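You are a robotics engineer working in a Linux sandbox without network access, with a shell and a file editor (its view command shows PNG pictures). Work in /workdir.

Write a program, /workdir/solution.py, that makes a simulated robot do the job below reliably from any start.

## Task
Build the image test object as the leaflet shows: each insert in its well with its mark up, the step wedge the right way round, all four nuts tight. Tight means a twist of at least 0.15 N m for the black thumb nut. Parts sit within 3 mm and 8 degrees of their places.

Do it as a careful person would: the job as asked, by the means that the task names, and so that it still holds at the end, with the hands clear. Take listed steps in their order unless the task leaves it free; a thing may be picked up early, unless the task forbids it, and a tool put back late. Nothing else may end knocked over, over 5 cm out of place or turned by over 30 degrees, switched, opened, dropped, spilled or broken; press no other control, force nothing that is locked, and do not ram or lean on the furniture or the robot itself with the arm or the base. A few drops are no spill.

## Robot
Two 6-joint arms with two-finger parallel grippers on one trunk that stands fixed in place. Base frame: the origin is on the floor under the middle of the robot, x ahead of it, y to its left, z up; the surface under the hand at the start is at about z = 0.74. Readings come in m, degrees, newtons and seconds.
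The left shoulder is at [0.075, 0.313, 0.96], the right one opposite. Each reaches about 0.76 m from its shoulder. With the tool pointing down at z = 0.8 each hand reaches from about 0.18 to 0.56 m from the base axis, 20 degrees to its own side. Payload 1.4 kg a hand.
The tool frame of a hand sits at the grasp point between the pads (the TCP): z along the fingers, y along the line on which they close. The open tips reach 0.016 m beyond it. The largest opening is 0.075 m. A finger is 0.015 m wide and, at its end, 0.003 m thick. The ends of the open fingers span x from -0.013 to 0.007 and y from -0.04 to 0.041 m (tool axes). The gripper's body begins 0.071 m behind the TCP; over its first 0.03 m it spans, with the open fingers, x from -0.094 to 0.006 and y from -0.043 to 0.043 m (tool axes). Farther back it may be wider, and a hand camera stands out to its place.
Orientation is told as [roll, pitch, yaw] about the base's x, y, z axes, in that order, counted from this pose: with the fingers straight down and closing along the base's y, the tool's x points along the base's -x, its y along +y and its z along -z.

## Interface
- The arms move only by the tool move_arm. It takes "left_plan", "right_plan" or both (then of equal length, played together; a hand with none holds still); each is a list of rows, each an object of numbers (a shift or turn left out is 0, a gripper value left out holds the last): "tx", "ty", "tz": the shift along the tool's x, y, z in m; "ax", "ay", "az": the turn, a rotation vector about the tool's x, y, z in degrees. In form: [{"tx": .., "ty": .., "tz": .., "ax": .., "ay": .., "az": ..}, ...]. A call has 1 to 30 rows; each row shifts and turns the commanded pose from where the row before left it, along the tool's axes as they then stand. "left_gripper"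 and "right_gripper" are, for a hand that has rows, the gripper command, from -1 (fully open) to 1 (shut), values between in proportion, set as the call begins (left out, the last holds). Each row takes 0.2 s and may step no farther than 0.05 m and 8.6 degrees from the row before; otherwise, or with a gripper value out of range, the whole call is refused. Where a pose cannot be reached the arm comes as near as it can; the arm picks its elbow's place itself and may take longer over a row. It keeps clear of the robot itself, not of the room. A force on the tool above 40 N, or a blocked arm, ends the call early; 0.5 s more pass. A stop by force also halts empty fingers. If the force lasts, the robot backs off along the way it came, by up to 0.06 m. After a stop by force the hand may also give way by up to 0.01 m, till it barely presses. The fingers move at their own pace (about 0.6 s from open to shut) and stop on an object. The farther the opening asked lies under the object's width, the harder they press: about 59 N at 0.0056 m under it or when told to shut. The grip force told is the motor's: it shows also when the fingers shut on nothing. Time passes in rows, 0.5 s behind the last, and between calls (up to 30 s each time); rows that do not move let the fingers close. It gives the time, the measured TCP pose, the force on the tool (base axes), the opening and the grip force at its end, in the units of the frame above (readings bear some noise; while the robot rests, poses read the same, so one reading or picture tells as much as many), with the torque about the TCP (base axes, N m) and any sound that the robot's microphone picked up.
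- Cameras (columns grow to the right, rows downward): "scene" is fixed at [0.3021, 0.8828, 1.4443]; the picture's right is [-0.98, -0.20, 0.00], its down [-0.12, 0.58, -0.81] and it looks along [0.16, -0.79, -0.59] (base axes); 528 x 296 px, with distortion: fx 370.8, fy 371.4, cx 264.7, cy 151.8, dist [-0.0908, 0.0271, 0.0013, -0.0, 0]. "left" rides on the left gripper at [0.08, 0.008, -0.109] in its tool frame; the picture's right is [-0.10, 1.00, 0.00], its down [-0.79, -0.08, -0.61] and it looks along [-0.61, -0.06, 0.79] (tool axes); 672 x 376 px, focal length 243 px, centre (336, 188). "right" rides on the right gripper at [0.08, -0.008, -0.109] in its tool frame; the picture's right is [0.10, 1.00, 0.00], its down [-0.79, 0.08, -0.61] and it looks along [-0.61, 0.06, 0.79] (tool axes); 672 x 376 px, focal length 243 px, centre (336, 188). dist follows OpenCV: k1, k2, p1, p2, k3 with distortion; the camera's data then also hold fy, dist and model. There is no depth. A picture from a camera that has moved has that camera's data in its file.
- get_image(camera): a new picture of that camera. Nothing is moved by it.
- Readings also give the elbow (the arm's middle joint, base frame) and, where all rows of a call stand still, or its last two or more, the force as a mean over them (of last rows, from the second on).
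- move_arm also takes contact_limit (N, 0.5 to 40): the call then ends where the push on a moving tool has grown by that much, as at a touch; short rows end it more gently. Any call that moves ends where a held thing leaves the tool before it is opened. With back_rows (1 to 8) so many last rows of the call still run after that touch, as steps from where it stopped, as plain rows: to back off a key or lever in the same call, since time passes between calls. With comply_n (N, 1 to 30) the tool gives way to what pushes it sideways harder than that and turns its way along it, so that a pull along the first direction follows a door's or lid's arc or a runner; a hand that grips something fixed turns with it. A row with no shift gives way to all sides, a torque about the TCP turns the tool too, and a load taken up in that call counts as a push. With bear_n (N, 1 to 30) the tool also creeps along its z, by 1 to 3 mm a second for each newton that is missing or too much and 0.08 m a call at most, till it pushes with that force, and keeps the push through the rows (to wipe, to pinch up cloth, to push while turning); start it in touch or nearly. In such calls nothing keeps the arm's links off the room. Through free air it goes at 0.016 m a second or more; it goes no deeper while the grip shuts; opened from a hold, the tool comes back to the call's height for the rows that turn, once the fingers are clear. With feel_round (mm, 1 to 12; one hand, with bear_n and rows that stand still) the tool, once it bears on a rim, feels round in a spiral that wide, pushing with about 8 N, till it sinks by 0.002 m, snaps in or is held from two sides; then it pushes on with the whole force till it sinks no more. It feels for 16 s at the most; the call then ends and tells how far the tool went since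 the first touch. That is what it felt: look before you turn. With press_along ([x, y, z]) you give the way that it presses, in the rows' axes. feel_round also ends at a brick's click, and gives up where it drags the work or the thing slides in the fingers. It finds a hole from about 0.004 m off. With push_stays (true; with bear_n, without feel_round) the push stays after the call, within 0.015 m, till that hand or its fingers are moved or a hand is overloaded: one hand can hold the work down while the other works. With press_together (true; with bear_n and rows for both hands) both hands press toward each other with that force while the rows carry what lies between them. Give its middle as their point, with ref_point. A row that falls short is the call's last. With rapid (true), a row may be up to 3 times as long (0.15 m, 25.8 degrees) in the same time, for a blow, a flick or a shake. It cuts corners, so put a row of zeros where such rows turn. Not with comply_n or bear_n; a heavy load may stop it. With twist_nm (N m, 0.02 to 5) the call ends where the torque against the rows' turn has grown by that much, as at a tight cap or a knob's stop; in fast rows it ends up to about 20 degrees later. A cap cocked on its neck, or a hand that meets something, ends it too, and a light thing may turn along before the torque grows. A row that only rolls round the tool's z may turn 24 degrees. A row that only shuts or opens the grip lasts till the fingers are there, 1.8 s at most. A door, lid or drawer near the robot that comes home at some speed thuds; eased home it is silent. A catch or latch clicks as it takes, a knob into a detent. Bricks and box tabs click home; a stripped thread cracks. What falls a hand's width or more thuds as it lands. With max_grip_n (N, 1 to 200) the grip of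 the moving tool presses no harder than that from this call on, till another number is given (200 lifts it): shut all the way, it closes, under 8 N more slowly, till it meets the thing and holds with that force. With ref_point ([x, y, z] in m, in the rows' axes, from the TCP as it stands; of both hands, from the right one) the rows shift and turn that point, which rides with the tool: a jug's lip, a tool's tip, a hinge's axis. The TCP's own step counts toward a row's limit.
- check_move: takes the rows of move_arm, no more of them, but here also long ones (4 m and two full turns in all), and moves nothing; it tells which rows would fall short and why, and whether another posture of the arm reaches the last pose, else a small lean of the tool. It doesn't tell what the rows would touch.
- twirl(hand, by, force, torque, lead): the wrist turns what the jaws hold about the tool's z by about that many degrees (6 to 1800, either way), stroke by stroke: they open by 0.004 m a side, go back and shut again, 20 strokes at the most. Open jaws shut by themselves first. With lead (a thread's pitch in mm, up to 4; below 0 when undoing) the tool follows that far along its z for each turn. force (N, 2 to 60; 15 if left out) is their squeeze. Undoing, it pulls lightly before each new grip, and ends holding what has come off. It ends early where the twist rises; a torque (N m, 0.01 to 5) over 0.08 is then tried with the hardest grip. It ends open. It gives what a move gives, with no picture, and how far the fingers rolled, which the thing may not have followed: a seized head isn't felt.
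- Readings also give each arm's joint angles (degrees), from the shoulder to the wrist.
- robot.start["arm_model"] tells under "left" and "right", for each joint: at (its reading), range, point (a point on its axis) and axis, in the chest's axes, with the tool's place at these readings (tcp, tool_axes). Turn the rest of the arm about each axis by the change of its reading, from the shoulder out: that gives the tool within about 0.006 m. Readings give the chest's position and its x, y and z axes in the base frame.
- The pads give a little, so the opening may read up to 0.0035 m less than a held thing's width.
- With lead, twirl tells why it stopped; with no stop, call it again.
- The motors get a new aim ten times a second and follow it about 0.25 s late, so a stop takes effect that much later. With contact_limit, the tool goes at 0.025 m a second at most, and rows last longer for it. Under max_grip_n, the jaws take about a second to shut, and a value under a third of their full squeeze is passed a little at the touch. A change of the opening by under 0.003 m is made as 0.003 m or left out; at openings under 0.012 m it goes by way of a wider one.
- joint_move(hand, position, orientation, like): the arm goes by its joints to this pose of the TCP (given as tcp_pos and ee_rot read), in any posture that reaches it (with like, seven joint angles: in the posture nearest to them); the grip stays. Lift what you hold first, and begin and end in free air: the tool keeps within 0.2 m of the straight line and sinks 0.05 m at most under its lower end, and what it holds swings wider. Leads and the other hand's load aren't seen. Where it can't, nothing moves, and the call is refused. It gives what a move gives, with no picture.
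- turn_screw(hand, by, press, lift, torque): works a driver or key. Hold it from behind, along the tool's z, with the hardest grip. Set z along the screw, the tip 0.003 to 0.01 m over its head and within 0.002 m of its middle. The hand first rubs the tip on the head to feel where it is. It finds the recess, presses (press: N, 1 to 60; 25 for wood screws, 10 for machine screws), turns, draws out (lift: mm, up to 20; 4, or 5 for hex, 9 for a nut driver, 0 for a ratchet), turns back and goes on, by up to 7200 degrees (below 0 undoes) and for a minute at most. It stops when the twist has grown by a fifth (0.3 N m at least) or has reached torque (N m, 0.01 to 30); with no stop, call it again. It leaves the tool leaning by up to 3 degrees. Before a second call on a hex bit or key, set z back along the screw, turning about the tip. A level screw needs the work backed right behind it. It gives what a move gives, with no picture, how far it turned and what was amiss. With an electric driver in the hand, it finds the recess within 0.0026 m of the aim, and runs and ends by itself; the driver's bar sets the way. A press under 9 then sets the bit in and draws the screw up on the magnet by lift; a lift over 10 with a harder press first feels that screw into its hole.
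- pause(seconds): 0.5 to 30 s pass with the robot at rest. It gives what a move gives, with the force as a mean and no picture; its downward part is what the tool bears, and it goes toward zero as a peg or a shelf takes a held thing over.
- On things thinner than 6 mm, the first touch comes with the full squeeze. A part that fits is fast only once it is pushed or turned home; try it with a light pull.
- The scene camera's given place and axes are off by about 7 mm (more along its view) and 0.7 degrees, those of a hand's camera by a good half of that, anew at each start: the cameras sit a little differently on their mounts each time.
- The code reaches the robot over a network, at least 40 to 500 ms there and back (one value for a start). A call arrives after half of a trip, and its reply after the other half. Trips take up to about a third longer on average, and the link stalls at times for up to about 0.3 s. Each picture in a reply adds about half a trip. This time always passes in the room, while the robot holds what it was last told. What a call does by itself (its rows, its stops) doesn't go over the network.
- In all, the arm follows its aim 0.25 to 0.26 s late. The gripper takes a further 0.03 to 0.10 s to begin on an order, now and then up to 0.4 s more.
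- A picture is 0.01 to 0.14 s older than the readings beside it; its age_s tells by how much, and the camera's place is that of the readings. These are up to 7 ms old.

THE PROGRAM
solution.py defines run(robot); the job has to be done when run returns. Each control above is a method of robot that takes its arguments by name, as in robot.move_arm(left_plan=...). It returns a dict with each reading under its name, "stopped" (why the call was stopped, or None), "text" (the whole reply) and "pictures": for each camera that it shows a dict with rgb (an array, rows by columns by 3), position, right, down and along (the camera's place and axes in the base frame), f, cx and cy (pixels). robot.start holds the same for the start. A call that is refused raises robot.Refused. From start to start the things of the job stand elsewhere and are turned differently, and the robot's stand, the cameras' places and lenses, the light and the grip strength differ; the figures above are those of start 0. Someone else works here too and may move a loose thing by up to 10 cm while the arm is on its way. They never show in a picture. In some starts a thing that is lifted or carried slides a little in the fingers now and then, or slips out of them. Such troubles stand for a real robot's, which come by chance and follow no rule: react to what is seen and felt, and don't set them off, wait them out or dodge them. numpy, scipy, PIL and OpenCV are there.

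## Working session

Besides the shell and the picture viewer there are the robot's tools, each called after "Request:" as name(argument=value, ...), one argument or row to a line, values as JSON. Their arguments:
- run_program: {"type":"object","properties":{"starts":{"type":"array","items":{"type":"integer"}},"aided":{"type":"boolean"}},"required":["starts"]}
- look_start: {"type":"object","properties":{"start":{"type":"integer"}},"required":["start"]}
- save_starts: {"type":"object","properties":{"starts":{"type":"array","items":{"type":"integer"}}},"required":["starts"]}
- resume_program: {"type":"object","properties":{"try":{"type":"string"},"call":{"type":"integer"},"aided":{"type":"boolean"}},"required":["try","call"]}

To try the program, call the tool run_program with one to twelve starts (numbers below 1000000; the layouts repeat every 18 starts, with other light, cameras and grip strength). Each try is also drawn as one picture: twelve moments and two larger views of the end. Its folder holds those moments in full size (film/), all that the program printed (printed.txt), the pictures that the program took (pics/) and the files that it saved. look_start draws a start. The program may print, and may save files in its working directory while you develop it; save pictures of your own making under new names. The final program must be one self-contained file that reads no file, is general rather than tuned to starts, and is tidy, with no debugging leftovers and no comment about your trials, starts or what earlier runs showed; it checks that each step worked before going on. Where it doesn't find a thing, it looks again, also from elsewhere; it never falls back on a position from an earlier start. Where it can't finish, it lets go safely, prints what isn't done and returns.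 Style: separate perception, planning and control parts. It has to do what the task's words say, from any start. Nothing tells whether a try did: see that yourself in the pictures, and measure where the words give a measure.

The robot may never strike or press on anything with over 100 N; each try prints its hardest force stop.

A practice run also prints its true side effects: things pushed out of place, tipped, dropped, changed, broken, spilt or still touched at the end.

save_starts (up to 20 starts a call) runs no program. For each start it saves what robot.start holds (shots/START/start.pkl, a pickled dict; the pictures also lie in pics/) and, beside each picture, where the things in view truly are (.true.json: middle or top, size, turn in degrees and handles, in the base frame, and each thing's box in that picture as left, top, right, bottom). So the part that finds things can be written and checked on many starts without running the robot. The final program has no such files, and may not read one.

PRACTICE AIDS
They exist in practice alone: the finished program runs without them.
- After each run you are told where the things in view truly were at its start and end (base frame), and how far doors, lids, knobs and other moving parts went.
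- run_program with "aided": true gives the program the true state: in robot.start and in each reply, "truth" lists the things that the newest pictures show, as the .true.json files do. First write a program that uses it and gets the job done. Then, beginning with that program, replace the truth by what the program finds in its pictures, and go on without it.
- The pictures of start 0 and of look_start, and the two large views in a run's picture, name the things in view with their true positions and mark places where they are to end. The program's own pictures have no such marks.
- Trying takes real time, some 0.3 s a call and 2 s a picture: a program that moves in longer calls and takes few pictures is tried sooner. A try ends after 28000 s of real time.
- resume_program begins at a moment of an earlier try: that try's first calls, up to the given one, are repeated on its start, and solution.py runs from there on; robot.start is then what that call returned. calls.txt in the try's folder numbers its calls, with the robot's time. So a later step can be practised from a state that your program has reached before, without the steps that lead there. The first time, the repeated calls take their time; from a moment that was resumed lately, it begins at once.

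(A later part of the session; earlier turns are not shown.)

```bash
cd /workdir; cat src/e_bench.py src/f_model.py
```

```text
from d_parts import *
# ----------------------------------------------------------------------------
# Perception: the leaflet's seats, and what is known of the bench
# ----------------------------------------------------------------------------

TRUNK = np.array([(0, 0, 0, 0.165, 0.5, 0, 0.865)] + [(0.075, y, 0, 0, 0, 0.07, 1.05) for y in (0.313, -0.313)])
COVER_TOP = SPACER.height + COVER.sheet


class Seat:
    """A part's place on the plate. depth is how far the part goes down from where it first touches,
    sunk how much of it is then hidden in a hollow, and play how far its mark may be turned."""

    def __init__(self, kind, place, foot, depth, hollow=False):
        self.kind, self.depth, self.sunk = kind, depth, depth + 0.001 if hollow else -0.001
        self.frame, self.play = pose((*place, foot + kind.height / 2)), 5.5

    def flaw(self, lodging):
        """How far a pose, from that of the seat, is from home. Up to 1 will do."""
        yaw = wrap(yaw_of(lodging), self.kind.symmetry) if self.kind.symmetry else 0
        return max(lodging[2, 3] / (0.004 if self.kind is SPACER else 0.0025), abs(yaw) / self.play)


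def leaflet():
    """The seats in the order of the leaflet's steps. The nuts begin farthest from the loose inserts."""
    wells = {BLUE: [(-1, 1), (0, 0), (1, -1)], YELLOW: [(0, 1), (1, 0), (-1, -1)], GREEN: [(1, 1), (-1, 0), (0, -1)]}
    return ([Seat(kind, WELLS[well], -WELL_DEPTH, WELL_DEPTH, True) for kind in wells for well in wells[kind]]
            + [Seat(WEDGE, SLOT, -WELL_DEPTH, WELL_DEPTH, True)]
            + [Seat(SPACER, stud, 0, STUD_HEIGHT) for stud in STUDS]
            + [Seat(COVER, (0, 0), SPACER.height, STUD_HEIGHT - SPACER.height)]
            + [Seat(NUT, stud, COVER_TOP, STUD_HEIGHT - COVER_TOP) for stud in sorted(STUDS, reverse=True)]
            + [Seat(PLUG, (0, 0), COVER_TOP, COVER.height - COVER.sheet, True)])


class Part:
    """A loose part as it is remembered. It has a seat only while it sits badly in one."""

    def __init__(self, kind, frame, evidence=0.0, seat=None):
        self.kind, self.pose, self.evidence, self.seat = kind, frame, evidence, seat
        self.range, self.views, self.doubts = math.inf, [], 0

    def update(self, sighting):
        """Takes the pose of the nearest or newest sighting, after all views have judged its rivals."""
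        self.evidence += sighting.colour * sighting.quality * (1.5 * sighting.quality - 0.5)
        if sighting.range < max(1.15 * self.range, 0.2):
            self.pose, self.range = self.kind.turned_like(sighting.pose, self.pose), sighting.range
            self.views.insert(0, sighting.view)
        else:
            self.views.append(sighting.view)
        trials = [[Sighting(view, self.kind, rival, [0.003, 0.003, 0.001, 0.3, 0.3, 3]) for view in self.views[:8]]
                  for rival in self.kind.rivals(self.pose)]
        if trials:
            self.pose = max(trials, key=lambda trial: sum(entry.score for entry in trial))[0].pose

    @property
    def fallen(self):
        return lean_of(self.pose) > 45

    def doubt(self):
        """With each doubt it takes more sightings for the part to count again."""
        self.doubts += 1
        self.evidence, self.range, self.views = -0.3 * self.doubts, math.inf, []


class Ground:
    """A map of the table that counts the views which show each cell, as green table, and as grey tray."""

    CELL, ORIGIN, SIZE = 0.004, np.array([0.16, -0.64]), (320, 150)

    def __init__(self):
        self.grid = np.dstack([np.indices(self.SIZE)[::-1].transpose(1, 2, 0) * self.CELL + self.ORIGIN,
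                               np.full(self.SIZE, TABLE)])
        self.seen, self.green, self.grey = np.zeros((3, *self.SIZE), int)

    @property
    def bare(self):
        return 2 * self.green > self.grey

    def add(self, view):
        colours = cv2.GaussianBlur(view.from_above(self.grid), (3, 3), 0.5)
        near = np.linalg.norm(self.grid - view.eye, axis=2) < 0.45
        self.seen += near & np.isfinite(colours).all(2)
        self.green += near & (likeness(colours, TABLE_HUE, 0.045) > 0.5)
        self.grey += near & (likeness(colours, GREY_HUE, 0.06) > 0.5)

    def clear(self, plate):
        """Takes the table under the plate, and just around it, as bare."""
        under = (np.abs(apply(inverse(plate), self.grid)[..., :2]) < PLATE_HALF + 0.012).all(2)
        self.green[under], self.grey[under] = 1, 0

    def depth_in(self, area):
        """How far each cell lies within an area, specks aside."""
        area = cv2.medianBlur(np.uint8(area), 3)
        return cv2.distanceTransform(area, cv2.DIST_L2, 5) * self.CELL

    def room(self, points, taken=False):
        """The distance from each point to the end of the bare table, less the cells taken; below 0 beyond it."""
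        free = self.bare > taken
        field = self.depth_in(free) - self.depth_in(~free)
        cells = np.clip(np.round((points[..., :2] - self.ORIGIN) / self.CELL).astype(int), 0,
                        np.array(self.SIZE[::-1]) - 1)
        return field[cells[..., 1], cells[..., 0]]

    def heaps(self):
        """Blocks for whatever lies about that is not of the job, taken to rise steeply from its edge."""
        inside = self.depth_in((self.seen > 0) & (self.green + self.grey == 0))[::5, ::5]
        return [(x, y, 0, 0, 0, 0.014, TABLE + min(0.02 + 2 * depth, 0.11))
                for (x, y, _), depth in zip(self.grid[::5, ::5][inside > 0.015], inside[inside > 0.015])]


class Bench:
    """The plate, the seats that are filled, the loose parts and the ground."""

    PLATE_BOX = box(*np.outer(PLATE_HALF, (-1, 1)), (TABLE - PLATE_TOP, STUD_HEIGHT))

    def __init__(self):
        self.plate, self.seats, self.filled, self.parts, self.ground = None, leaflet(), [], [], Ground()

    def blocks(self, but=None):
        """All that stands in the hand's way, but one loose part or the plate."""
        return np.vstack([TRUNK, (0, 0, 0, 1, 1, 0, TABLE), self.things(but)])

    def things(self, but):
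        """The blocks of what lies on the table."""
        rows = self.ground.heaps()
        for part in self.loose_parts():
            rows += part.kind.blocks(part.pose) if part is not but else []
        if self.plate is not None and but is not self.plate:
            plate = levelled(self.plate, PLATE_TOP)
            rows.append((*plate[:2, 3], yaw_of(plate), *PLATE_HALF, 0, PLATE_TOP))
            rows += [(*apply(plate, (*stud, 0))[:2], 0, 0, 0, STUD_RADIUS, PLATE_TOP + STUD_HEIGHT) for stud in STUDS]
            rows += [block for seat in self.filled for block in seat.kind.blocks(self.home(seat))]
        return np.reshape(rows, (-1, 7))

    def room(self, points):
        """The distance from each point to the end of the bare table or to a loose part."""
        grid = self.ground.grid[..., :2]
        return self.ground.room(points, sum(np.linalg.norm(grid - part.pose[:2, 3], axis=2) < part.kind.span
                                            for part in self.loose_parts() if part.kind is not COVER))

    def track_plate(self, view, distance=0.12):
        """Finds the plate in a view, near where it lay if it is still there; returns the fit or None."""
        fit, spread = None, [0.006] * 3 + [1.0] * 3
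        if self.plate is not None:
            fit = fit_plate(view, self.filled, [levelled(self.plate, PLATE_TOP)], spread, 50)
        if fit is None or fit.quality < 0.7:
            if self.filled:
                guesses = guesses_by_edges(view, self.filled, self.plate, distance)
            else:
                guesses = guesses_by_colour(view, WORK_CENTRE if self.plate is None else self.plate[:3, 3], distance)
                spread = [0.02] * 3 + [5] * 3
            fits = filter(None, [fit, fit_plate(view, self.filled, guesses, spread, 90)])
            fit = max(fits, key=lambda fit: fit.support, default=None)
        if fit:
            self.plate = fit.pose
        return fit

    def home(self, seat):
        """Where a seat's part belongs, with the plate taken to lie level on the table as in blocks."""
        return levelled(self.plate, PLATE_TOP) @ seat.frame

    def on_plate(self, frame):
        return (np.abs(apply(inverse(self.plate), frame[:3, 3])[:2]) < PLATE_HALF).all()

    def explains(self, sighting):
        """Whether what seems to lie on the plate is only its empty slot, or a nut on its stud."""
        view, kind = sighting.view, sighting.kind
        if kind is WEDGE:
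            behind = apply(inverse(self.plate), view.on_level(view.project(sighting.patches), self.plate[2, 3]))
            return sighting.quality < kind.decoy or (np.abs(behind[:, :2] - SLOT) < SLOT_HALF).all(1).mean() > 0.75
        return kind is NUT and cdist(apply(inverse(self.plate), sighting.pose[None, :3, 3])[:, :2], STUDS).min() < 0.01

    def sightings(self, view, kind, centre, distance, fallen):
        """The parts of a kind that show around centre. If they may have fallen, then also on the plate."""
        found = [entry for entry in detect(view, kind, centre, distance, fallen) if not self.on_plate(entry.pose)]
        if fallen:
            deck = PLATE_TOP + (STUD_HEIGHT if kind is COVER else 0 if self.missing(COVER) else COVER_TOP)
            found += [entry for entry in detect(view, kind, self.plate[:3, 3], 0.125, fallen, deck)
                      if self.on_plate(entry.pose) and not self.explains(entry)]
        rays = [unit(entry.pose[:3, 3] - view.eye) for entry in found]
        return [entry for entry, ray in zip(found, rays)
                if not any(other.score > entry.score and np.linalg.norm(ray - its) * entry.range < kind.span
                           for other, its in zip(found, rays))]

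    def observe(self, views, fallen=False):
        """Remembers the parts that show in some views.

        Kinds that are plain to see come first and then count as hiding the views, so that their
        white or dark spots are not taken for other parts.
        """
        solids = [apply(self.plate, self.PLATE_BOX)]
        if fallen:
            solids = [apply(self.plate @ seat.frame, seat.kind.corners) for seat in self.filled
                      if seat.kind is not COVER]
        for kind in KINDS:
            views = [view.without(solids, 1) for view in views]
            for view in views if self.missing(kind) else []:
                for sighting in self.sightings(view, kind, view.on_level(view.centre * (1, 0.6), TABLE), 0.2, fallen):
                    if sighting.range < 0.38 and 0.17 < sighting.pose[0, 3] < 0.7:
                        self.remember(sighting)
            solids = [apply(part.pose, kind.corners) for part in self.likeliest(kind)]
            for part in self.parts:
                if part.kind is kind and part.evidence > 0.3 and part not in self.likeliest(kind):
                    part.doubt()

    def remember(self, sighting):
        """Adds a sighting to what is known. Only a close look overrules how a well-known part lies."""
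        kind = sighting.kind
        part = next((part for part in self.parts
                     if part.kind is kind and apart(part.pose, sighting.pose) < kind.span + 0.008), None)
        if part is None:
            part = Part(kind, sighting.pose)
            self.parts.append(part)
        if part.evidence < 1 or abs(lean_of(part.pose) - lean_of(sighting.pose)) < 25:
            part.update(sighting)

    def confirm(self, view, part):
        """Looks for a part close to where it is remembered; tells whether it is there."""
        if part.seat and self.track_plate(view) and (lodging := self.lodging(view, part.seat)) is not None:
            part.pose = self.plate @ part.seat.frame @ lodging
            return True
        spread, kind, guess = [0.006, 0.006, 0.001, 0.3, 0.3, 5], part.kind, part.pose
        if abs(wrap(lean_of(guess), 90)) > 4:
            spread = [0.006, 0.006, 0.004, 6, 6, 6]
        elif not self.on_plate(guess):
            guess = kind.resting(guess, floor_height(view, guess[:3, 3]))
        guesses = [shifted(guess, shift) for shift in np.vstack([np.zeros(3), 0.005 * spokes(6), 0.011 * spokes(12)])]
        best = best_sighting(view, kind, guesses, spread)
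        if not best.good or best.quality < 0.75:
            guesses = [other.pose for other in self.sightings(view, kind, guess[:3, 3], 0.05, True)
                       if apart(other.pose, guess) < 0.025 and other.score > 1.25 * best.score * best.good]
            best = best_sighting(view, kind, guesses + [best.pose], spread)
        if best.good:
            part.update(best)
        return best.good

    def lodging(self, view, seat):
        """The pose of its part from that of a seat; None if no such part shows there."""
        frame, kind = self.plate @ seat.frame, seat.kind
        solids = [apply(self.plate @ other.frame, other.kind.corners) for other in self.filled
                  if other.frame[2, 3] > seat.frame[2, 3] - 0.008 and other.kind is not COVER
                  and apart(self.plate @ other.frame, view.camera) < apart(frame, view.camera) - 0.01]
        if kind is SPACER:
            solids.append(apply(frame, box((-0.003, 0.003), (-0.003, 0.003), (0.009, 0.022))))
        best = best_sighting(view.without(solids, 1), kind, [frame @ way for way in kind.lodgings(seat.depth)],
                             [0.0005, 0.0005, 0.004, 0.5, 0.5, 1], above=seat.sunk - kind.height / 2)
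        found, shows = inverse(frame) @ best.pose, best.quality > kind.decoy and best.colour > 0.5
        return found if shows and found[2, 3] > -0.0035 - kind.neck else None

    def open_seats(self):
        return [seat for seat in self.seats if seat not in self.filled]

    def missing(self, kind):
        return sum(seat.kind is kind for seat in self.open_seats())

    def loose_parts(self):
        return [part for kind in KINDS for part in self.likeliest(kind)]

    def likeliest(self, kind):
        """The remembered parts of a kind, no more than there can be."""
        parts = [part for part in self.parts if part.kind is kind and part.evidence > 0.3]
        return sorted(parts, key=lambda part: -part.evidence)[:self.missing(kind)]
from e_bench import *
# ----------------------------------------------------------------------------
# Perception: the arms as they truly are
# ----------------------------------------------------------------------------

STIFFNESS = np.radians([80.0, 80, 80, 10, 10, 10])
OPEN = 0.075
CAMERA_BOX = box((0.064, 0.096), (-0.026, 0.026), (-0.128, -0.092))


def hand_solids(width):
    """The gripper at an opening as convex solids, in the tool frame."""
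    solids = [box((-0.094, 0.006), (-0.046, 0.046), (-0.11, -0.062))]
    for side in (1, -1):
        tip, knee, root = (box((back, 0.006), side * (width / 2 + np.array([0, thick])), (z,))
                           for z, back, thick in ((0.016, -0.005, 0.0024), (-0.006, -0.023, 0.0063),
                                                  (-0.068, -0.072, 0.028)))
        solids += [np.stack(ends, 1).reshape(8, 3) for ends in ((tip, knee), (knee, root))]
    return solids


def finger_shape(width):
    """The outline of the finger tips as the hand's camera sees it."""
    lines = (((6, 2.7, 14), (6, 5.9, -4), (0, 1, 0), 1.5), ((4, 0.1, 16), (-3, 0.1, 16), (0, -1, 0), 1.5),
             ((-8, -0.2, 12.5), (-24, -0.2, -8), (0, -1, 0), 3), ((6, 0.5, 14.7), (6, 1.5, 14.7), UP, 0.3))
    rows = []
    for mirror in (np.ones(3), np.array([1, -1, 1])):
        for *ends, outward, spacing in lines:
            first, last = (np.array(ends) / 1000 + (0, width / 2, 0)) * mirror
            rows.append(line_edges(first, last, outward * mirror, BLACK, spacing / 1000))
    return lambda eye: np.vstack(rows)


def read_pose(reply, hand):
    roll, pitch, yaw = reply[hand + "_ee_rot"]
    rotation = turn((0, 0, yaw)) @ turn((0, pitch, 0)) @ turn((roll, 0, 0)) @ TOOL_DOWN
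    return pose(reply[hand + "_tcp_pos"], rotation)


class ArmModel:
    """An arm's chain with its errors: joint offsets, a drift of the readings, the base's shift
    and tilt, the fingers' shift and the camera's turn."""

    SPREADS = np.repeat([0.7, 1.5, 3, 1.5, 0.012, 0.012, 0.7, 0.0015, 0.5], [1, 2, 2, 1, 3, 3, 2, 3, 3])
    DRIFT_WEIGHTS = np.array([57.3] * 3 + [8.0] * 3)

    def __init__(self, start, hand):
        self.chain = Chain(start, hand)
        self.side = 1 if hand == "left" else -1
        self.shoulder = self.chain.points[0]
        picture = start["pictures"][hand]
        axes = orthonormal(np.array([picture["right"], picture["down"], picture["along"]]).T)
        self.seen_mount = inverse(read_pose(start, hand)) @ pose(picture["position"], axes)
        self.known, self.misfit = [], 0.0
        self.adjust(np.zeros(len(self.SPREADS)))

    def adjust(self, errors):
        self.errors = errors
        self.offsets, self.drift, shift, tilt, fingers, camera = np.split(errors, [6, 9, 12, 14, 17])
        self.base = pose(self.shoulder + shift, turn((*tilt, 0))) @ pose(-self.shoulder)
        self.fingers = pose(fingers)
        self.mount = pose(rotation=turn(camera)) @ self.seen_mount

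    def find_fingers(self, pictures, width):
        """Places the camera on the hand by where the finger tips show; tells whether they did."""
        views = [View(picture, self.seen_mount) for picture in pictures]
        fit = Fit(views, finger_shape(width), np.eye(4), [0.004] * 3 + [0.4] * 3, (14, 12, 9, 6, 4, 2.5, 2))
        if fit.quality > 0.6:
            self.seen_mount = inverse(fit.pose) @ self.seen_mount
            self.adjust(self.errors)
        return fit.quality > 0.6

    def bend(self, true_joints):
        """How far the joints truly stand from their readings."""
        slopes = self.chain.jacobian(true_joints)[1] * self.DRIFT_WEIGHTS[:, None]
        drift = np.r_[self.drift, 0, 0, 0] * self.DRIFT_WEIGHTS
        return self.offsets + slopes.T @ np.linalg.solve(slopes @ slopes.T + 0.045 ** 2 * np.eye(6), drift)

    def tool(self, joints):
        true_joints = joints + self.offsets
        for _ in range(5):
            true_joints = joints + self.bend(true_joints)
        return self.base @ self.chain.forward(true_joints) @ self.fingers

    def camera(self, joints):
        return self.tool(joints) @ self.mount

    def azimuth(self, point):
        return bearing(point[:2] - self.shoulder[:2])

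    def distance(self, points):
        return np.linalg.norm(points[..., :2] - self.shoulder[:2], axis=-1)

    def solve(self, goal, seed=None, elbow=17, margin=2):
        """Joint readings that put the tool at goal with the elbow bent; None if there are none."""
        if seed is None:
            azimuth = self.azimuth(goal[:3, 3])
            roll = wrap(bearing(goal[:3, 1]) - 90 - azimuth)
            if abs(roll) > 130:
                return None
            seed = np.array([-self.side * azimuth, 45, 70, 60, 90, self.side * roll])
        true_joints = self.chain.solve(inverse(self.base) @ goal @ inverse(self.fingers), seed + self.offsets)
        if true_joints is None:
            return None
        joints = true_joints - self.bend(true_joints)
        both, (low, high) = np.array([joints, true_joints]), self.chain.limits.T
        within = (both > low + margin).all() and (both < high - margin).all()
        return joints if within and both[:, 2].min() > elbow else None

    def lean(self, joints, force):
        """How far the soft joints must be aimed past their place to exert a force at the tool."""
        return np.degrees(self.chain.jacobian(joints + self.offsets)[1][:3].T @ force) / STIFFNESS

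    def calibrate(self, sightings, anchor):
        """Adjusts the errors so that all sightings agree; returns where the plate lay in the new ones.

        A sighting holds the joints, the plate's pose in the camera and that pose's deviation.
        known pairs the earlier ones with where the plate lay, and anchor tells that for the new ones, if it can.
        """
        count, (joints, seen, _) = len(self.SPREADS), sightings[-1]
        guess = levelled(self.camera(joints) @ seen, PLATE_TOP)

        def unpack(values):
            self.adjust(values[:count] * self.SPREADS)
            x, y, yaw = values[count:]
            return nudged(guess, np.array([x / 1000, y / 1000, 0, 0, 0, yaw])) if anchor is None else anchor

        def misfits(values):
            pairs = self.known + list(zip(sightings, itertools.repeat(unpack(values))))
            return np.concatenate([difference(self.camera(joints) @ seen, plate)
                                   / np.hypot(2 * deviation, [0.0008] * 3 + [0.2] * 3)
                                   for (joints, seen, deviation), plate in pairs] + [values[:count]])

        first = np.r_[self.errors / self.SPREADS, np.zeros(3)]
        result = least_squares(misfits, first + 1e-3, loss="soft_l1", f_scale=2, ftol=1e-3, max_nfev=15)
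        self.misfit = result.fun[-count - 6 * len(sightings):-count].std()
        return unpack(result.x)
```

```bash
cd /workdir; cat src/g_plan.py
```

```text
from f_model import *
# ----------------------------------------------------------------------------
# Planning: clearance, paths and viewpoints
# ----------------------------------------------------------------------------

LOW_THINGS = (0, 0, 0, 1, 1, 0, TABLE + 0.035)


@functools.lru_cache(maxsize=None)
def hand_points(width):
    return np.vstack([filled(solid) for solid in hand_solids(min(width, OPEN)) + [CAMERA_BOX]])


def clearance(points, blocks, enough=0.03):
    """The least gap between points and blocks. Passing over a block counts 4 mm more."""
    low, high = points.min(0), points.max(0)
    size = (np.hypot(blocks[:, 3], blocks[:, 4]) + blocks[:, 5] + enough)[:, None]
    near = ((blocks[:, :2] > low[:2] - size) & (blocks[:, :2] < high[:2] + size)).all(1)
    least = enough
    for x, y, yaw, half_x, half_y, rounding, top in blocks[near & (blocks[:, 6] > low[2] - enough)]:
        lower = points[points[:, 2] < top + least]
        east, north, (cosine, sine, _) = lower[:, 0] - x, lower[:, 1] - y, heading(yaw)
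        beside = np.hypot(np.maximum(np.abs(east * cosine + north * sine) - half_x, 0),
                          np.maximum(np.abs(north * cosine - east * sine) - half_y, 0)) - rounding
        least = np.maximum(beside, lower[:, 2] - top + 0.004).min(initial=least)
    return least


def halos(blocks):
    """The room that tall heaps on the table may take if they overhang."""
    tall = blocks[len(TRUNK):][blocks[len(TRUNK):, 6] > TABLE + 0.08]
    return tall[tall[:, 3] == 0][::2] + (0, 0, 0, 0, 0, 0.07, 0.03)


def eased(steps):
    """Shares of a way that is that many full steps long, slow at both ends."""
    count = max(1, math.ceil(steps) + 1)
    sizes = np.minimum(1, np.minimum((np.arange(count) + 1) / 2, (count - np.arange(count) - 0.3) / 2))
    while steps / sizes.sum() > 1:
        sizes = np.insert(sizes, len(sizes) // 2, 1)
    return np.cumsum(sizes) / sizes.sum()


def follow(model, start, tools):
    """The joint path through some tool poses; None if one is out of reach."""
    path = [start]
    for tool in tools:
        path.append(model.solve(tool, path[-1], elbow=15.5, margin=0.5))
        if path[-1] is None:
            return None
    return path[1:]


def line(model, start, goal, pace=0.015):
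    """A straight path from some joints to a tool pose, in steps of at most pace."""
    tool = model.tool(start)
    way = difference(goal, tool)
    steps = max(np.linalg.norm(way[:3]) / pace, np.linalg.norm(way[3:]) / 6)
    return follow(model, start, [nudged(tool, way * share) for share in eased(steps)])


def rolls(tool, frame, angle):
    """Tool poses that turn about a frame's z, in quick rows."""
    return [spun(frame, angle * share) @ inverse(frame) @ tool for share in eased(abs(angle) / 22)]


def sweep(model, start, goal):
    """A smooth joint path that does not sag below the line between its ends."""
    tools = [model.tool(start + (goal - start) * share) for share in np.linspace(0, 1, 7)]
    steps = np.array([difference(after, before) for before, after in zip(tools, tools[1:])])
    length = np.maximum(np.linalg.norm(steps[:, :3], axis=1) / 0.036, np.linalg.norm(steps[:, 3:], axis=1) / 7)
    path = []
    for share in eased(6 * length.max()):
        joints = start + (goal - start) * share
        tool = model.tool(joints)
        sag = tools[0][2, 3] + share * (tools[-1][2, 3] - tools[0][2, 3]) - tool[2, 3]
        raised = model.solve(shifted(tool, sag * UP), joints) if sag > 0.002 else None
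        path.append(joints if raised is None else raised)
    return path


def lift(model, start, level, pace=0.025):
    """A path that raises the tool to a level, and draws it in where the arm would not reach that high."""
    tool, path, drawn = model.tool(start), [start], 0.0
    rise, inward = level - tool[2, 3], -heading(model.azimuth(tool[:3, 3]))
    for share in eased(rise / pace) if rise > 0.002 else []:
        while not (step := follow(model, path[-1], [shifted(tool, share * rise * UP + drawn * inward)])):
            drawn += 0.004
            if drawn > share * rise:
                return None
        path += step
    return path


def route(model, start, goal, points, blocks):
    """A path up, across and down that keeps some points of the tool frame well clear of the blocks."""
    lowest = min(model.tool(joints)[2, 3] for joints in (start, goal))
    blocks, options = np.vstack([blocks, halos(blocks), LOW_THINGS]), []
    for rise in (0, 0.015, 0.03, 0.045, 0.06, 0.08, 0.1, 0.12, 0.15):
        up, down = (lift(model, joints, lowest + rise) for joints in (start, goal))
        if up is None or down is None:
            break
        across = sweep(model, up[-1], down[-1])
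        gap = min(clearance(apply(model.tool(joints), points), blocks) for joints in up[-1:] + across)
        options.append((gap - 0.05 * rise if gap > 0 else rise - 1, up[1:] + across + down[-2::-1]))
        if gap > 0.018:
            break
    return max(options, key=lambda option: option[0])[1]


def viewpoint(model, blocks, target, height, swing, least_tilt=0):
    """Joints from which the camera, that high above target, sees it clear of the fingers."""
    for rise, tilt in itertools.product((0, 0.03, 0.06), range(least_tilt, 45, 5)):
        tool = tool_pose((0, 0, 0), model.azimuth(target) + model.side * swing, tilt)
        ray = tool[:3, :3] @ (-0.3, 0, 0.95)
        tool = shifted(tool, target - ray * (height + rise) / -ray[2] - tool[:3, :3] @ model.mount[:3, 3])
        joints = model.solve(tool, elbow=32)
        if joints is not None and clearance(apply(tool, hand_points(OPEN)), blocks) > 0.025:
            return joints
    return None


# ----------------------------------------------------------------------------
# Planning: how to take a part and where to put it
# ----------------------------------------------------------------------------

YAWS, TILTS = np.arange(0, 360, 18), np.arange(-40, 50, 10)
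TAKING, LEAVING = 0.018, 0.007
FINGER_TIPS = box((-0.005, 0.006), (0,), (0.016,))
TIP_FROM, TIP_TO = -28, 42
RELAY_EFFORT, DETOUR_EFFORT = 4.0, 25.0


def grasp_pose(kind, yaw, tilt):
    """The tool's pose in the frame of a standing part."""
    tool = tool_pose((0, 0, 0), yaw, tilt)
    pad, tips = apply(tool, (0, 0, 0.011)), apply(tool, FINGER_TIPS)
    return shifted(tool, (-pad[0], kind.balance - pad[1], kind.grip - kind.height / 2 - tips[:, 2].min()))


def headroom(kind, frame, tool):
    """How far the tool must rise for its finger tips to be level with the top of a part."""
    return apply(frame, kind.corners)[:, 2].max() - apply(tool, FINGER_TIPS)[:, 2].min()


def effort(model, tool, width, blocks):
    """How awkward a tool pose is, by a straight elbow, a wrist near its end and things close by."""
    joints = model.solve(tool, elbow=24, margin=3) if model.distance(tool[:3, 3]) < 0.7 else None
    if joints is None or model.solve(shifted(tool, 0.04 * UP), joints, elbow=19, margin=2.5) is None:
        return math.inf
    points = apply(tool, hand_points(round(width, 3)))
    gap = min(clearance(points, blocks, 0.008), clearance(points, TRUNK, 0.04) - 0.019)
    if gap < 0.001:
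        return math.inf
    elbow = joints[2] + min(0, model.bend(joints)[2])
    closeness = ((0.008 - gap) / 0.004) ** 2 + (clearance(points[::7], halos(blocks), 0) / 0.02) ** 2
    return (max(0, 52 - elbow) / 14) ** 2 + (joints[5] / 110) ** 4 + closeness


def efforts(model, kind, frame, room, blocks, least_tilt, yaws):
    """The efforts of holding a part at frame, by tilt and by yaw. Fingers that point backward are a last resort."""
    table = np.full((len(TILTS), len(YAWS)), math.inf)
    for row, column in np.argwhere(np.outer(TILTS >= least_tilt, yaws)):
        tool = frame @ grasp_pose(kind, YAWS[column], TILTS[row])
        table[row, column] = effort(model, tool, kind.width + room, blocks)
    return table + ((TILTS / 28) ** 2 + 5 * (TILTS < 0))[:, None]


def spins(kind):
    return range(0, 360, kind.symmetry or YAWS[1])


def stroke(model, frame, blocks):
    """The effort of turning a nut at frame clockwise, and the hand's first and last yaw in that frame."""
    yaws = model.azimuth(frame[:3, 3]) - yaw_of(frame) + np.arange(108, -109, -12)
    gains = [1 - effort(model, frame @ grasp_pose(NUT, yaw, 0), NUT.width + 0.01, blocks) / 6 for yaw in yaws]
    gain, first, last = max((sum(gains[first:last + 1]), first, last)
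                            for first, last in itertools.combinations(range(len(yaws)), 2))
    return 8 * (1 - gain / len(yaws)) if gain > 3 else math.inf, yaws[first], yaws[last]


def seat_efforts(model, bench, seat, blocks):
    """The efforts of seating a part, by the tilt and the yaw with which it was taken."""
    kind, frame = seat.kind, bench.home(seat)
    if kind is NUT:
        return np.where(TILTS == 0, stroke(model, frame, blocks)[0], math.inf)[:, None] + np.zeros(len(YAWS))
    table = 1.5 * np.maximum(*(efforts(model, kind, shifted(frame, rise * UP), LEAVING, blocks, 0, kind.takes(YAWS))
                               for rise in (0, seat.depth)))
    return np.min([np.roll(table, -spin // YAWS[1], 1) for spin in spins(kind)], 0)


def free_spots(bench, kind, hands, near, but=None):
    """Bare spots of the table, well apart: first those near some points, handy for (arm, tilt) pairs and
    far from tall things."""
    spots = bench.ground.grid[::4, ::4].reshape(-1, 3)
    spots = spots[(bench.ground.room(spots) > kind.span + 0.018) & (spots[:, 0] > 0.25)]
    costs = sum(np.linalg.norm(spots - point, axis=1) for point in near) / 0.1
    for model, tilt in hands:
        costs += (np.maximum(0, np.abs(model.distance(spots) - 0.35 - 0.004 * tilt) - 0.06) / 0.03) ** 2
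        costs += (np.maximum(0, 0.29 + 0.002 * tilt - spots[:, 0]) / 0.03) ** 2
    heaps = np.array([heap[:2] for heap in bench.ground.heaps() if heap[6] > TABLE + 0.08] or [(0, 0)])
    costs += (np.maximum(0, 0.22 - cdist(spots[:, :2], heaps).min(1)) / 0.02) ** 2
    blocks, given = bench.things(but), []
    for spot in spots[np.argsort(costs)]:
        if (all(np.linalg.norm(spot - other) > 0.05 for other in given)
                and clearance(spot[None] - 0.1 * UP, blocks, 0.2) > kind.span + 0.03):
            given.append(spot)
            yield pose(spot + UP * kind.height / 2)


def choose_grasp(bench, models, part, seat, room):
    """The arm and the grasp with which to take a part, and the pose at which to set it down and
    take it anew, if it does not go straight to its seat. None if there is no way."""
    kind, blocks = part.kind, bench.blocks(part)
    takes = {model: efforts(model, kind, part.pose, room, blocks, TILTS[0], kind.takes(YAWS)) for model in models}
    leaves = {model: seat_efforts(model, bench, seat, blocks) for model in models}
    options = [(takes[model] + leaves[model], model, None) for model in models]
    for giver, taker in itertools.product(models, repeat=2):
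        least = takes[giver].min() + min(leaves[taker].min(), DETOUR_EFFORT) + RELAY_EFFORT
        hands = [(giver, TILTS[takes[giver].min(1).argmin()]), (taker, TILTS[leaves[taker].min(1).argmin()])]
        for spot in itertools.islice(free_spots(bench, kind, hands, (part.pose[:3, 3], bench.plate[:3, 3]), part), 5):
            if least + 1 >= min(option[0].min() for option in options):
                break
            tables = {model: efforts(model, kind, spot, TAKING, blocks, min(0, hands[0][1]), YAWS >= 0)
                      for model in {giver, taker}}
            for shift, yaw in enumerate(YAWS):
                there = {model: np.roll(table, -shift, 1) for model, table in tables.items()}
                onward = min((there[taker] + leaves[taker]).min(), DETOUR_EFFORT) + RELAY_EFFORT
                options.append((takes[giver] + there[giver] + onward, giver, spun(spot, yaw)))
    table, model, spot = min(options, key=lambda option: option[0].min())
    row, column = np.unravel_index(table.argmin(), table.shape)
    return (model, grasp_pose(kind, YAWS[column], TILTS[row]), spot) if table.min() < math.inf else None


def fallen_grasps(kind, frame, tilts, ways):
    """Tool poses that take a fallen part in so many ways round."""
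    holds, depth = kind.holds(frame, ways)
    return [hold @ grasp_pose(Kind(kind.name, kind.width, 2 * depth, 0), 0, tilt) for hold in holds for tilt in tilts]


def choose_righting(bench, models, part, room):
    """As choose_grasp, for a fallen part: the hand tips it by nearly a quarter turn toward upright,
    or else lays it where it can do so next."""
    kind, blocks, options = part.kind, bench.blocks(part), []
    tip = lean_of(part.pose) - 90 * (lean_of(part.pose) > 100)

    def easiest(model, frame, tilts, ways, room):
        grasps = [inverse(frame) @ tool for tool in fallen_grasps(kind, frame, tilts, ways)]
        costs = [effort(model, frame @ grasp, kind.across(grasp) + room, blocks) + 6 * (1 + (frame @ grasp)[2, 2])
                 for grasp in grasps]
        return sorted(zip(costs, grasps), key=lambda option: option[0])[:6]

    for model in models:
        tippings = easiest(model, part.pose, [TIP_FROM], 1 + kind.reversible, room)
        shiftings = easiest(model, part.pose, TILTS, 4, room)
        spots = itertools.islice(free_spots(bench, kind, [(model, -10)], [part.pose[:3, 3]], part), 8)
        for spot, swing in itertools.product(spots, range(-60, 61, 30)):
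            yaw = model.azimuth(spot[:3, 3]) + swing
            lying = (lying_pose(spot[:3, 3], yaw, part.pose[2, 0] > 0) if lean_of(part.pose) < 135
                     else overturned(spun(spot, yaw)))
            lying, tipped = kind.resting(lying, TABLE), tool_pose(spot[:3, 3], yaw, min(TIP_FROM + tip, TIP_TO))
            later = easiest(model, lying, [TIP_FROM], 1, TAKING)[0][0] + DETOUR_EFFORT
            moves = [(cost, grasp, kind.resting(tipped @ pose(rotation=grasp[:3, :3].T), TABLE))
                     for cost, grasp in tippings]
            moves += [(cost + later, grasp, lying) for cost, grasp in shiftings]
            options += [(cost + effort(model, goal @ grasp, kind.across(grasp) + LEAVING, blocks), model, grasp, goal)
                        for cost, grasp, goal in moves if cost < math.inf]
    best = min(options, key=lambda option: option[0], default=[math.inf])
    return best[1:] if best[0] < math.inf else None


def choose_spin(model, kind, grip, frame, blocks):
    """The turn about its axis with which a held part is put at frame most easily; None if none will do."""
    cost, spin = min((effort(model, spun(frame, spin) @ inverse(grip), kind.width + LEAVING, blocks), spin)
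                     for spin in spins(kind))
    return spin if cost < math.inf else None


# ----------------------------------------------------------------------------
# Planning: bringing the plate within reach
# ----------------------------------------------------------------------------

WEB = Kind("web between two wells", 0.015, WELL_DEPTH, 0.0025)
LEDGE = Kind("ledge beside the slot", PLATE_HALF[0] - SLOT[0] - SLOT_HALF[0], WELL_DEPTH, 0.0025)
PLATE_RIM = np.vstack([rectangle_edges((0, 0, 0), *PLATE_HALF, ANY, 0.016)[:, :2], PLATE_CORNERS[:, :2]])


def handles(bench):
    """What the plate can be slid by, as far as it is built: a kind, and frames in the plate's own."""
    for seat in reversed(bench.filled):
        if seat.kind in (COVER, WEDGE):
            return seat.kind, [seat.frame] + [spun(seat.frame, yaw) for yaw in (45, 90, 135) if seat.kind is COVER]
    if bench.filled:
        return LEDGE, [pose((PLATE_HALF[0] - LEDGE.width / 2, 0, -WELL_DEPTH / 2))]
    return WEB, [flat_pose(x, y, -WELL_DEPTH / 2, yaw)
                 for x, y, yaw in ((0.003, 0, 0), (-0.016, 0.019, 90), (-0.016, -0.019, 90))]


def carried(places, points):
    """Points of the plate's frame for rows of x, y and yaw."""
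    turned = np.exp(1j * np.radians(places[..., 2:])) * (points @ (1, 1j))
    return np.stack([turned.real, turned.imag], -1) + places[..., None, :2]


def place_efforts(bench, models, places):
    """How awkward the seats still to be worked on are with the plate at each of these places."""
    total = np.zeros(len(places))
    for seat in bench.filled[-1:] + bench.open_seats():
        points = carried(places, seat.frame[None, :2, 3])[:, 0]
        sources = np.array([part.pose[:3, 3] for part in bench.likeliest(seat.kind)] or [WORK_CENTRE])
        supplier = min(models, key=lambda model: model.distance(sources).mean())
        handy, scale = (0.42, 0.018) if seat.kind is NUT else (0.47, 0.04)
        total += np.min([(np.maximum(0, model.distance(points) - handy) / scale) ** 2
                         + RELAY_EFFORT * (model is not supplier) for model in models], 0)
        total += (np.maximum(0, 0.275 - points[:, 0]) / 0.018) ** 2
    return total


def plate_route(bench, models):
    """Places (x, y, yaw) over which to slide the plate: out to a free spot, round, and to its goal."""
    start = np.r_[bench.plate[:2, 3], yaw_of(bench.plate)]
    xs, ys = np.arange(0.28, 0.5, 0.01), np.arange(-0.16, 0.17, 0.01)
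    goals = box(xs, ys, start[2] + np.arange(-100, 101, 10))
    gaps = bench.room(carried(goals, PLATE_RIM)).min(1)
    costs = (place_efforts(bench, models, goals) + np.abs(goals[:, 2] - start[2]) / 90
             + (np.maximum(0, 0.016 - gaps) / 0.004) ** 2)
    if place_efforts(bench, models, start[None])[0] < costs.min() + (10 if bench.filled else 3):
        return []
    options = []
    for index in np.argsort(costs)[:200:5]:
        turning = box(xs, ys)
        corners = [np.broadcast_to(start, (len(turning), 3)), np.insert(turning, 2, start[2], 1),
                   np.insert(turning, 2, goals[index, 2], 1), np.broadcast_to(goals[index], (len(turning), 3))]
        ways = np.hstack([np.linspace(first, last, 12, axis=1) for first, last in zip(corners, corners[1:])])
        gaps = bench.room(carried(ways, PLATE_RIM)).min(2)
        totals = (costs[index] + ((np.maximum(0, 0.016 - gaps) / 0.005) ** 2).mean(1) * 4
                  + np.linalg.norm(np.diff(ways[..., :2], axis=1), axis=2).sum(1) / 0.1)
        options.append((totals.min(), [corner[totals.argmin()] for corner in corners]))
    corners = min(options, key=lambda option: option[0])[1]
    return [first + (last - first) * share for first, last in zip(corners, corners[1:]) if np.any(first != last)
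            for share in eased(np.linalg.norm((last - first) / (0.012, 0.012, 5)))]


def choose_haul(bench, models, places):
    """The arm, the handle and the hold (in the plate's frame) that slide the plate over the most of these places."""
    plates = [levelled(bench.plate, PLATE_TOP)] + [flat_pose(x, y, PLATE_TOP, yaw) for x, y, yaw in places]
    blocks, (kind, frames), options = bench.blocks(bench.plate), handles(bench), []
    for model, frame, yaw, tilt in itertools.product(models, frames, (90, 270), (-15, 0, 10, 20, 27)):
        hold = frame @ grasp_pose(kind, yaw, tilt)
        costs = list(itertools.takewhile(math.isfinite, (effort(model, plate @ hold, kind.width + 0.005, blocks)
                                                         for plate in plates)))
        if len(costs) > 1:
            cost = costs[0] + (tilt / 15) ** 2 + 100 * math.hypot(*frame[:2, 3]) + 20 * (1 - len(costs) / len(plates))
            options.append((cost, model, kind, hold, plates[1:len(costs)]))
    return min(options, key=lambda option: option[0])[1:] if options else None
```

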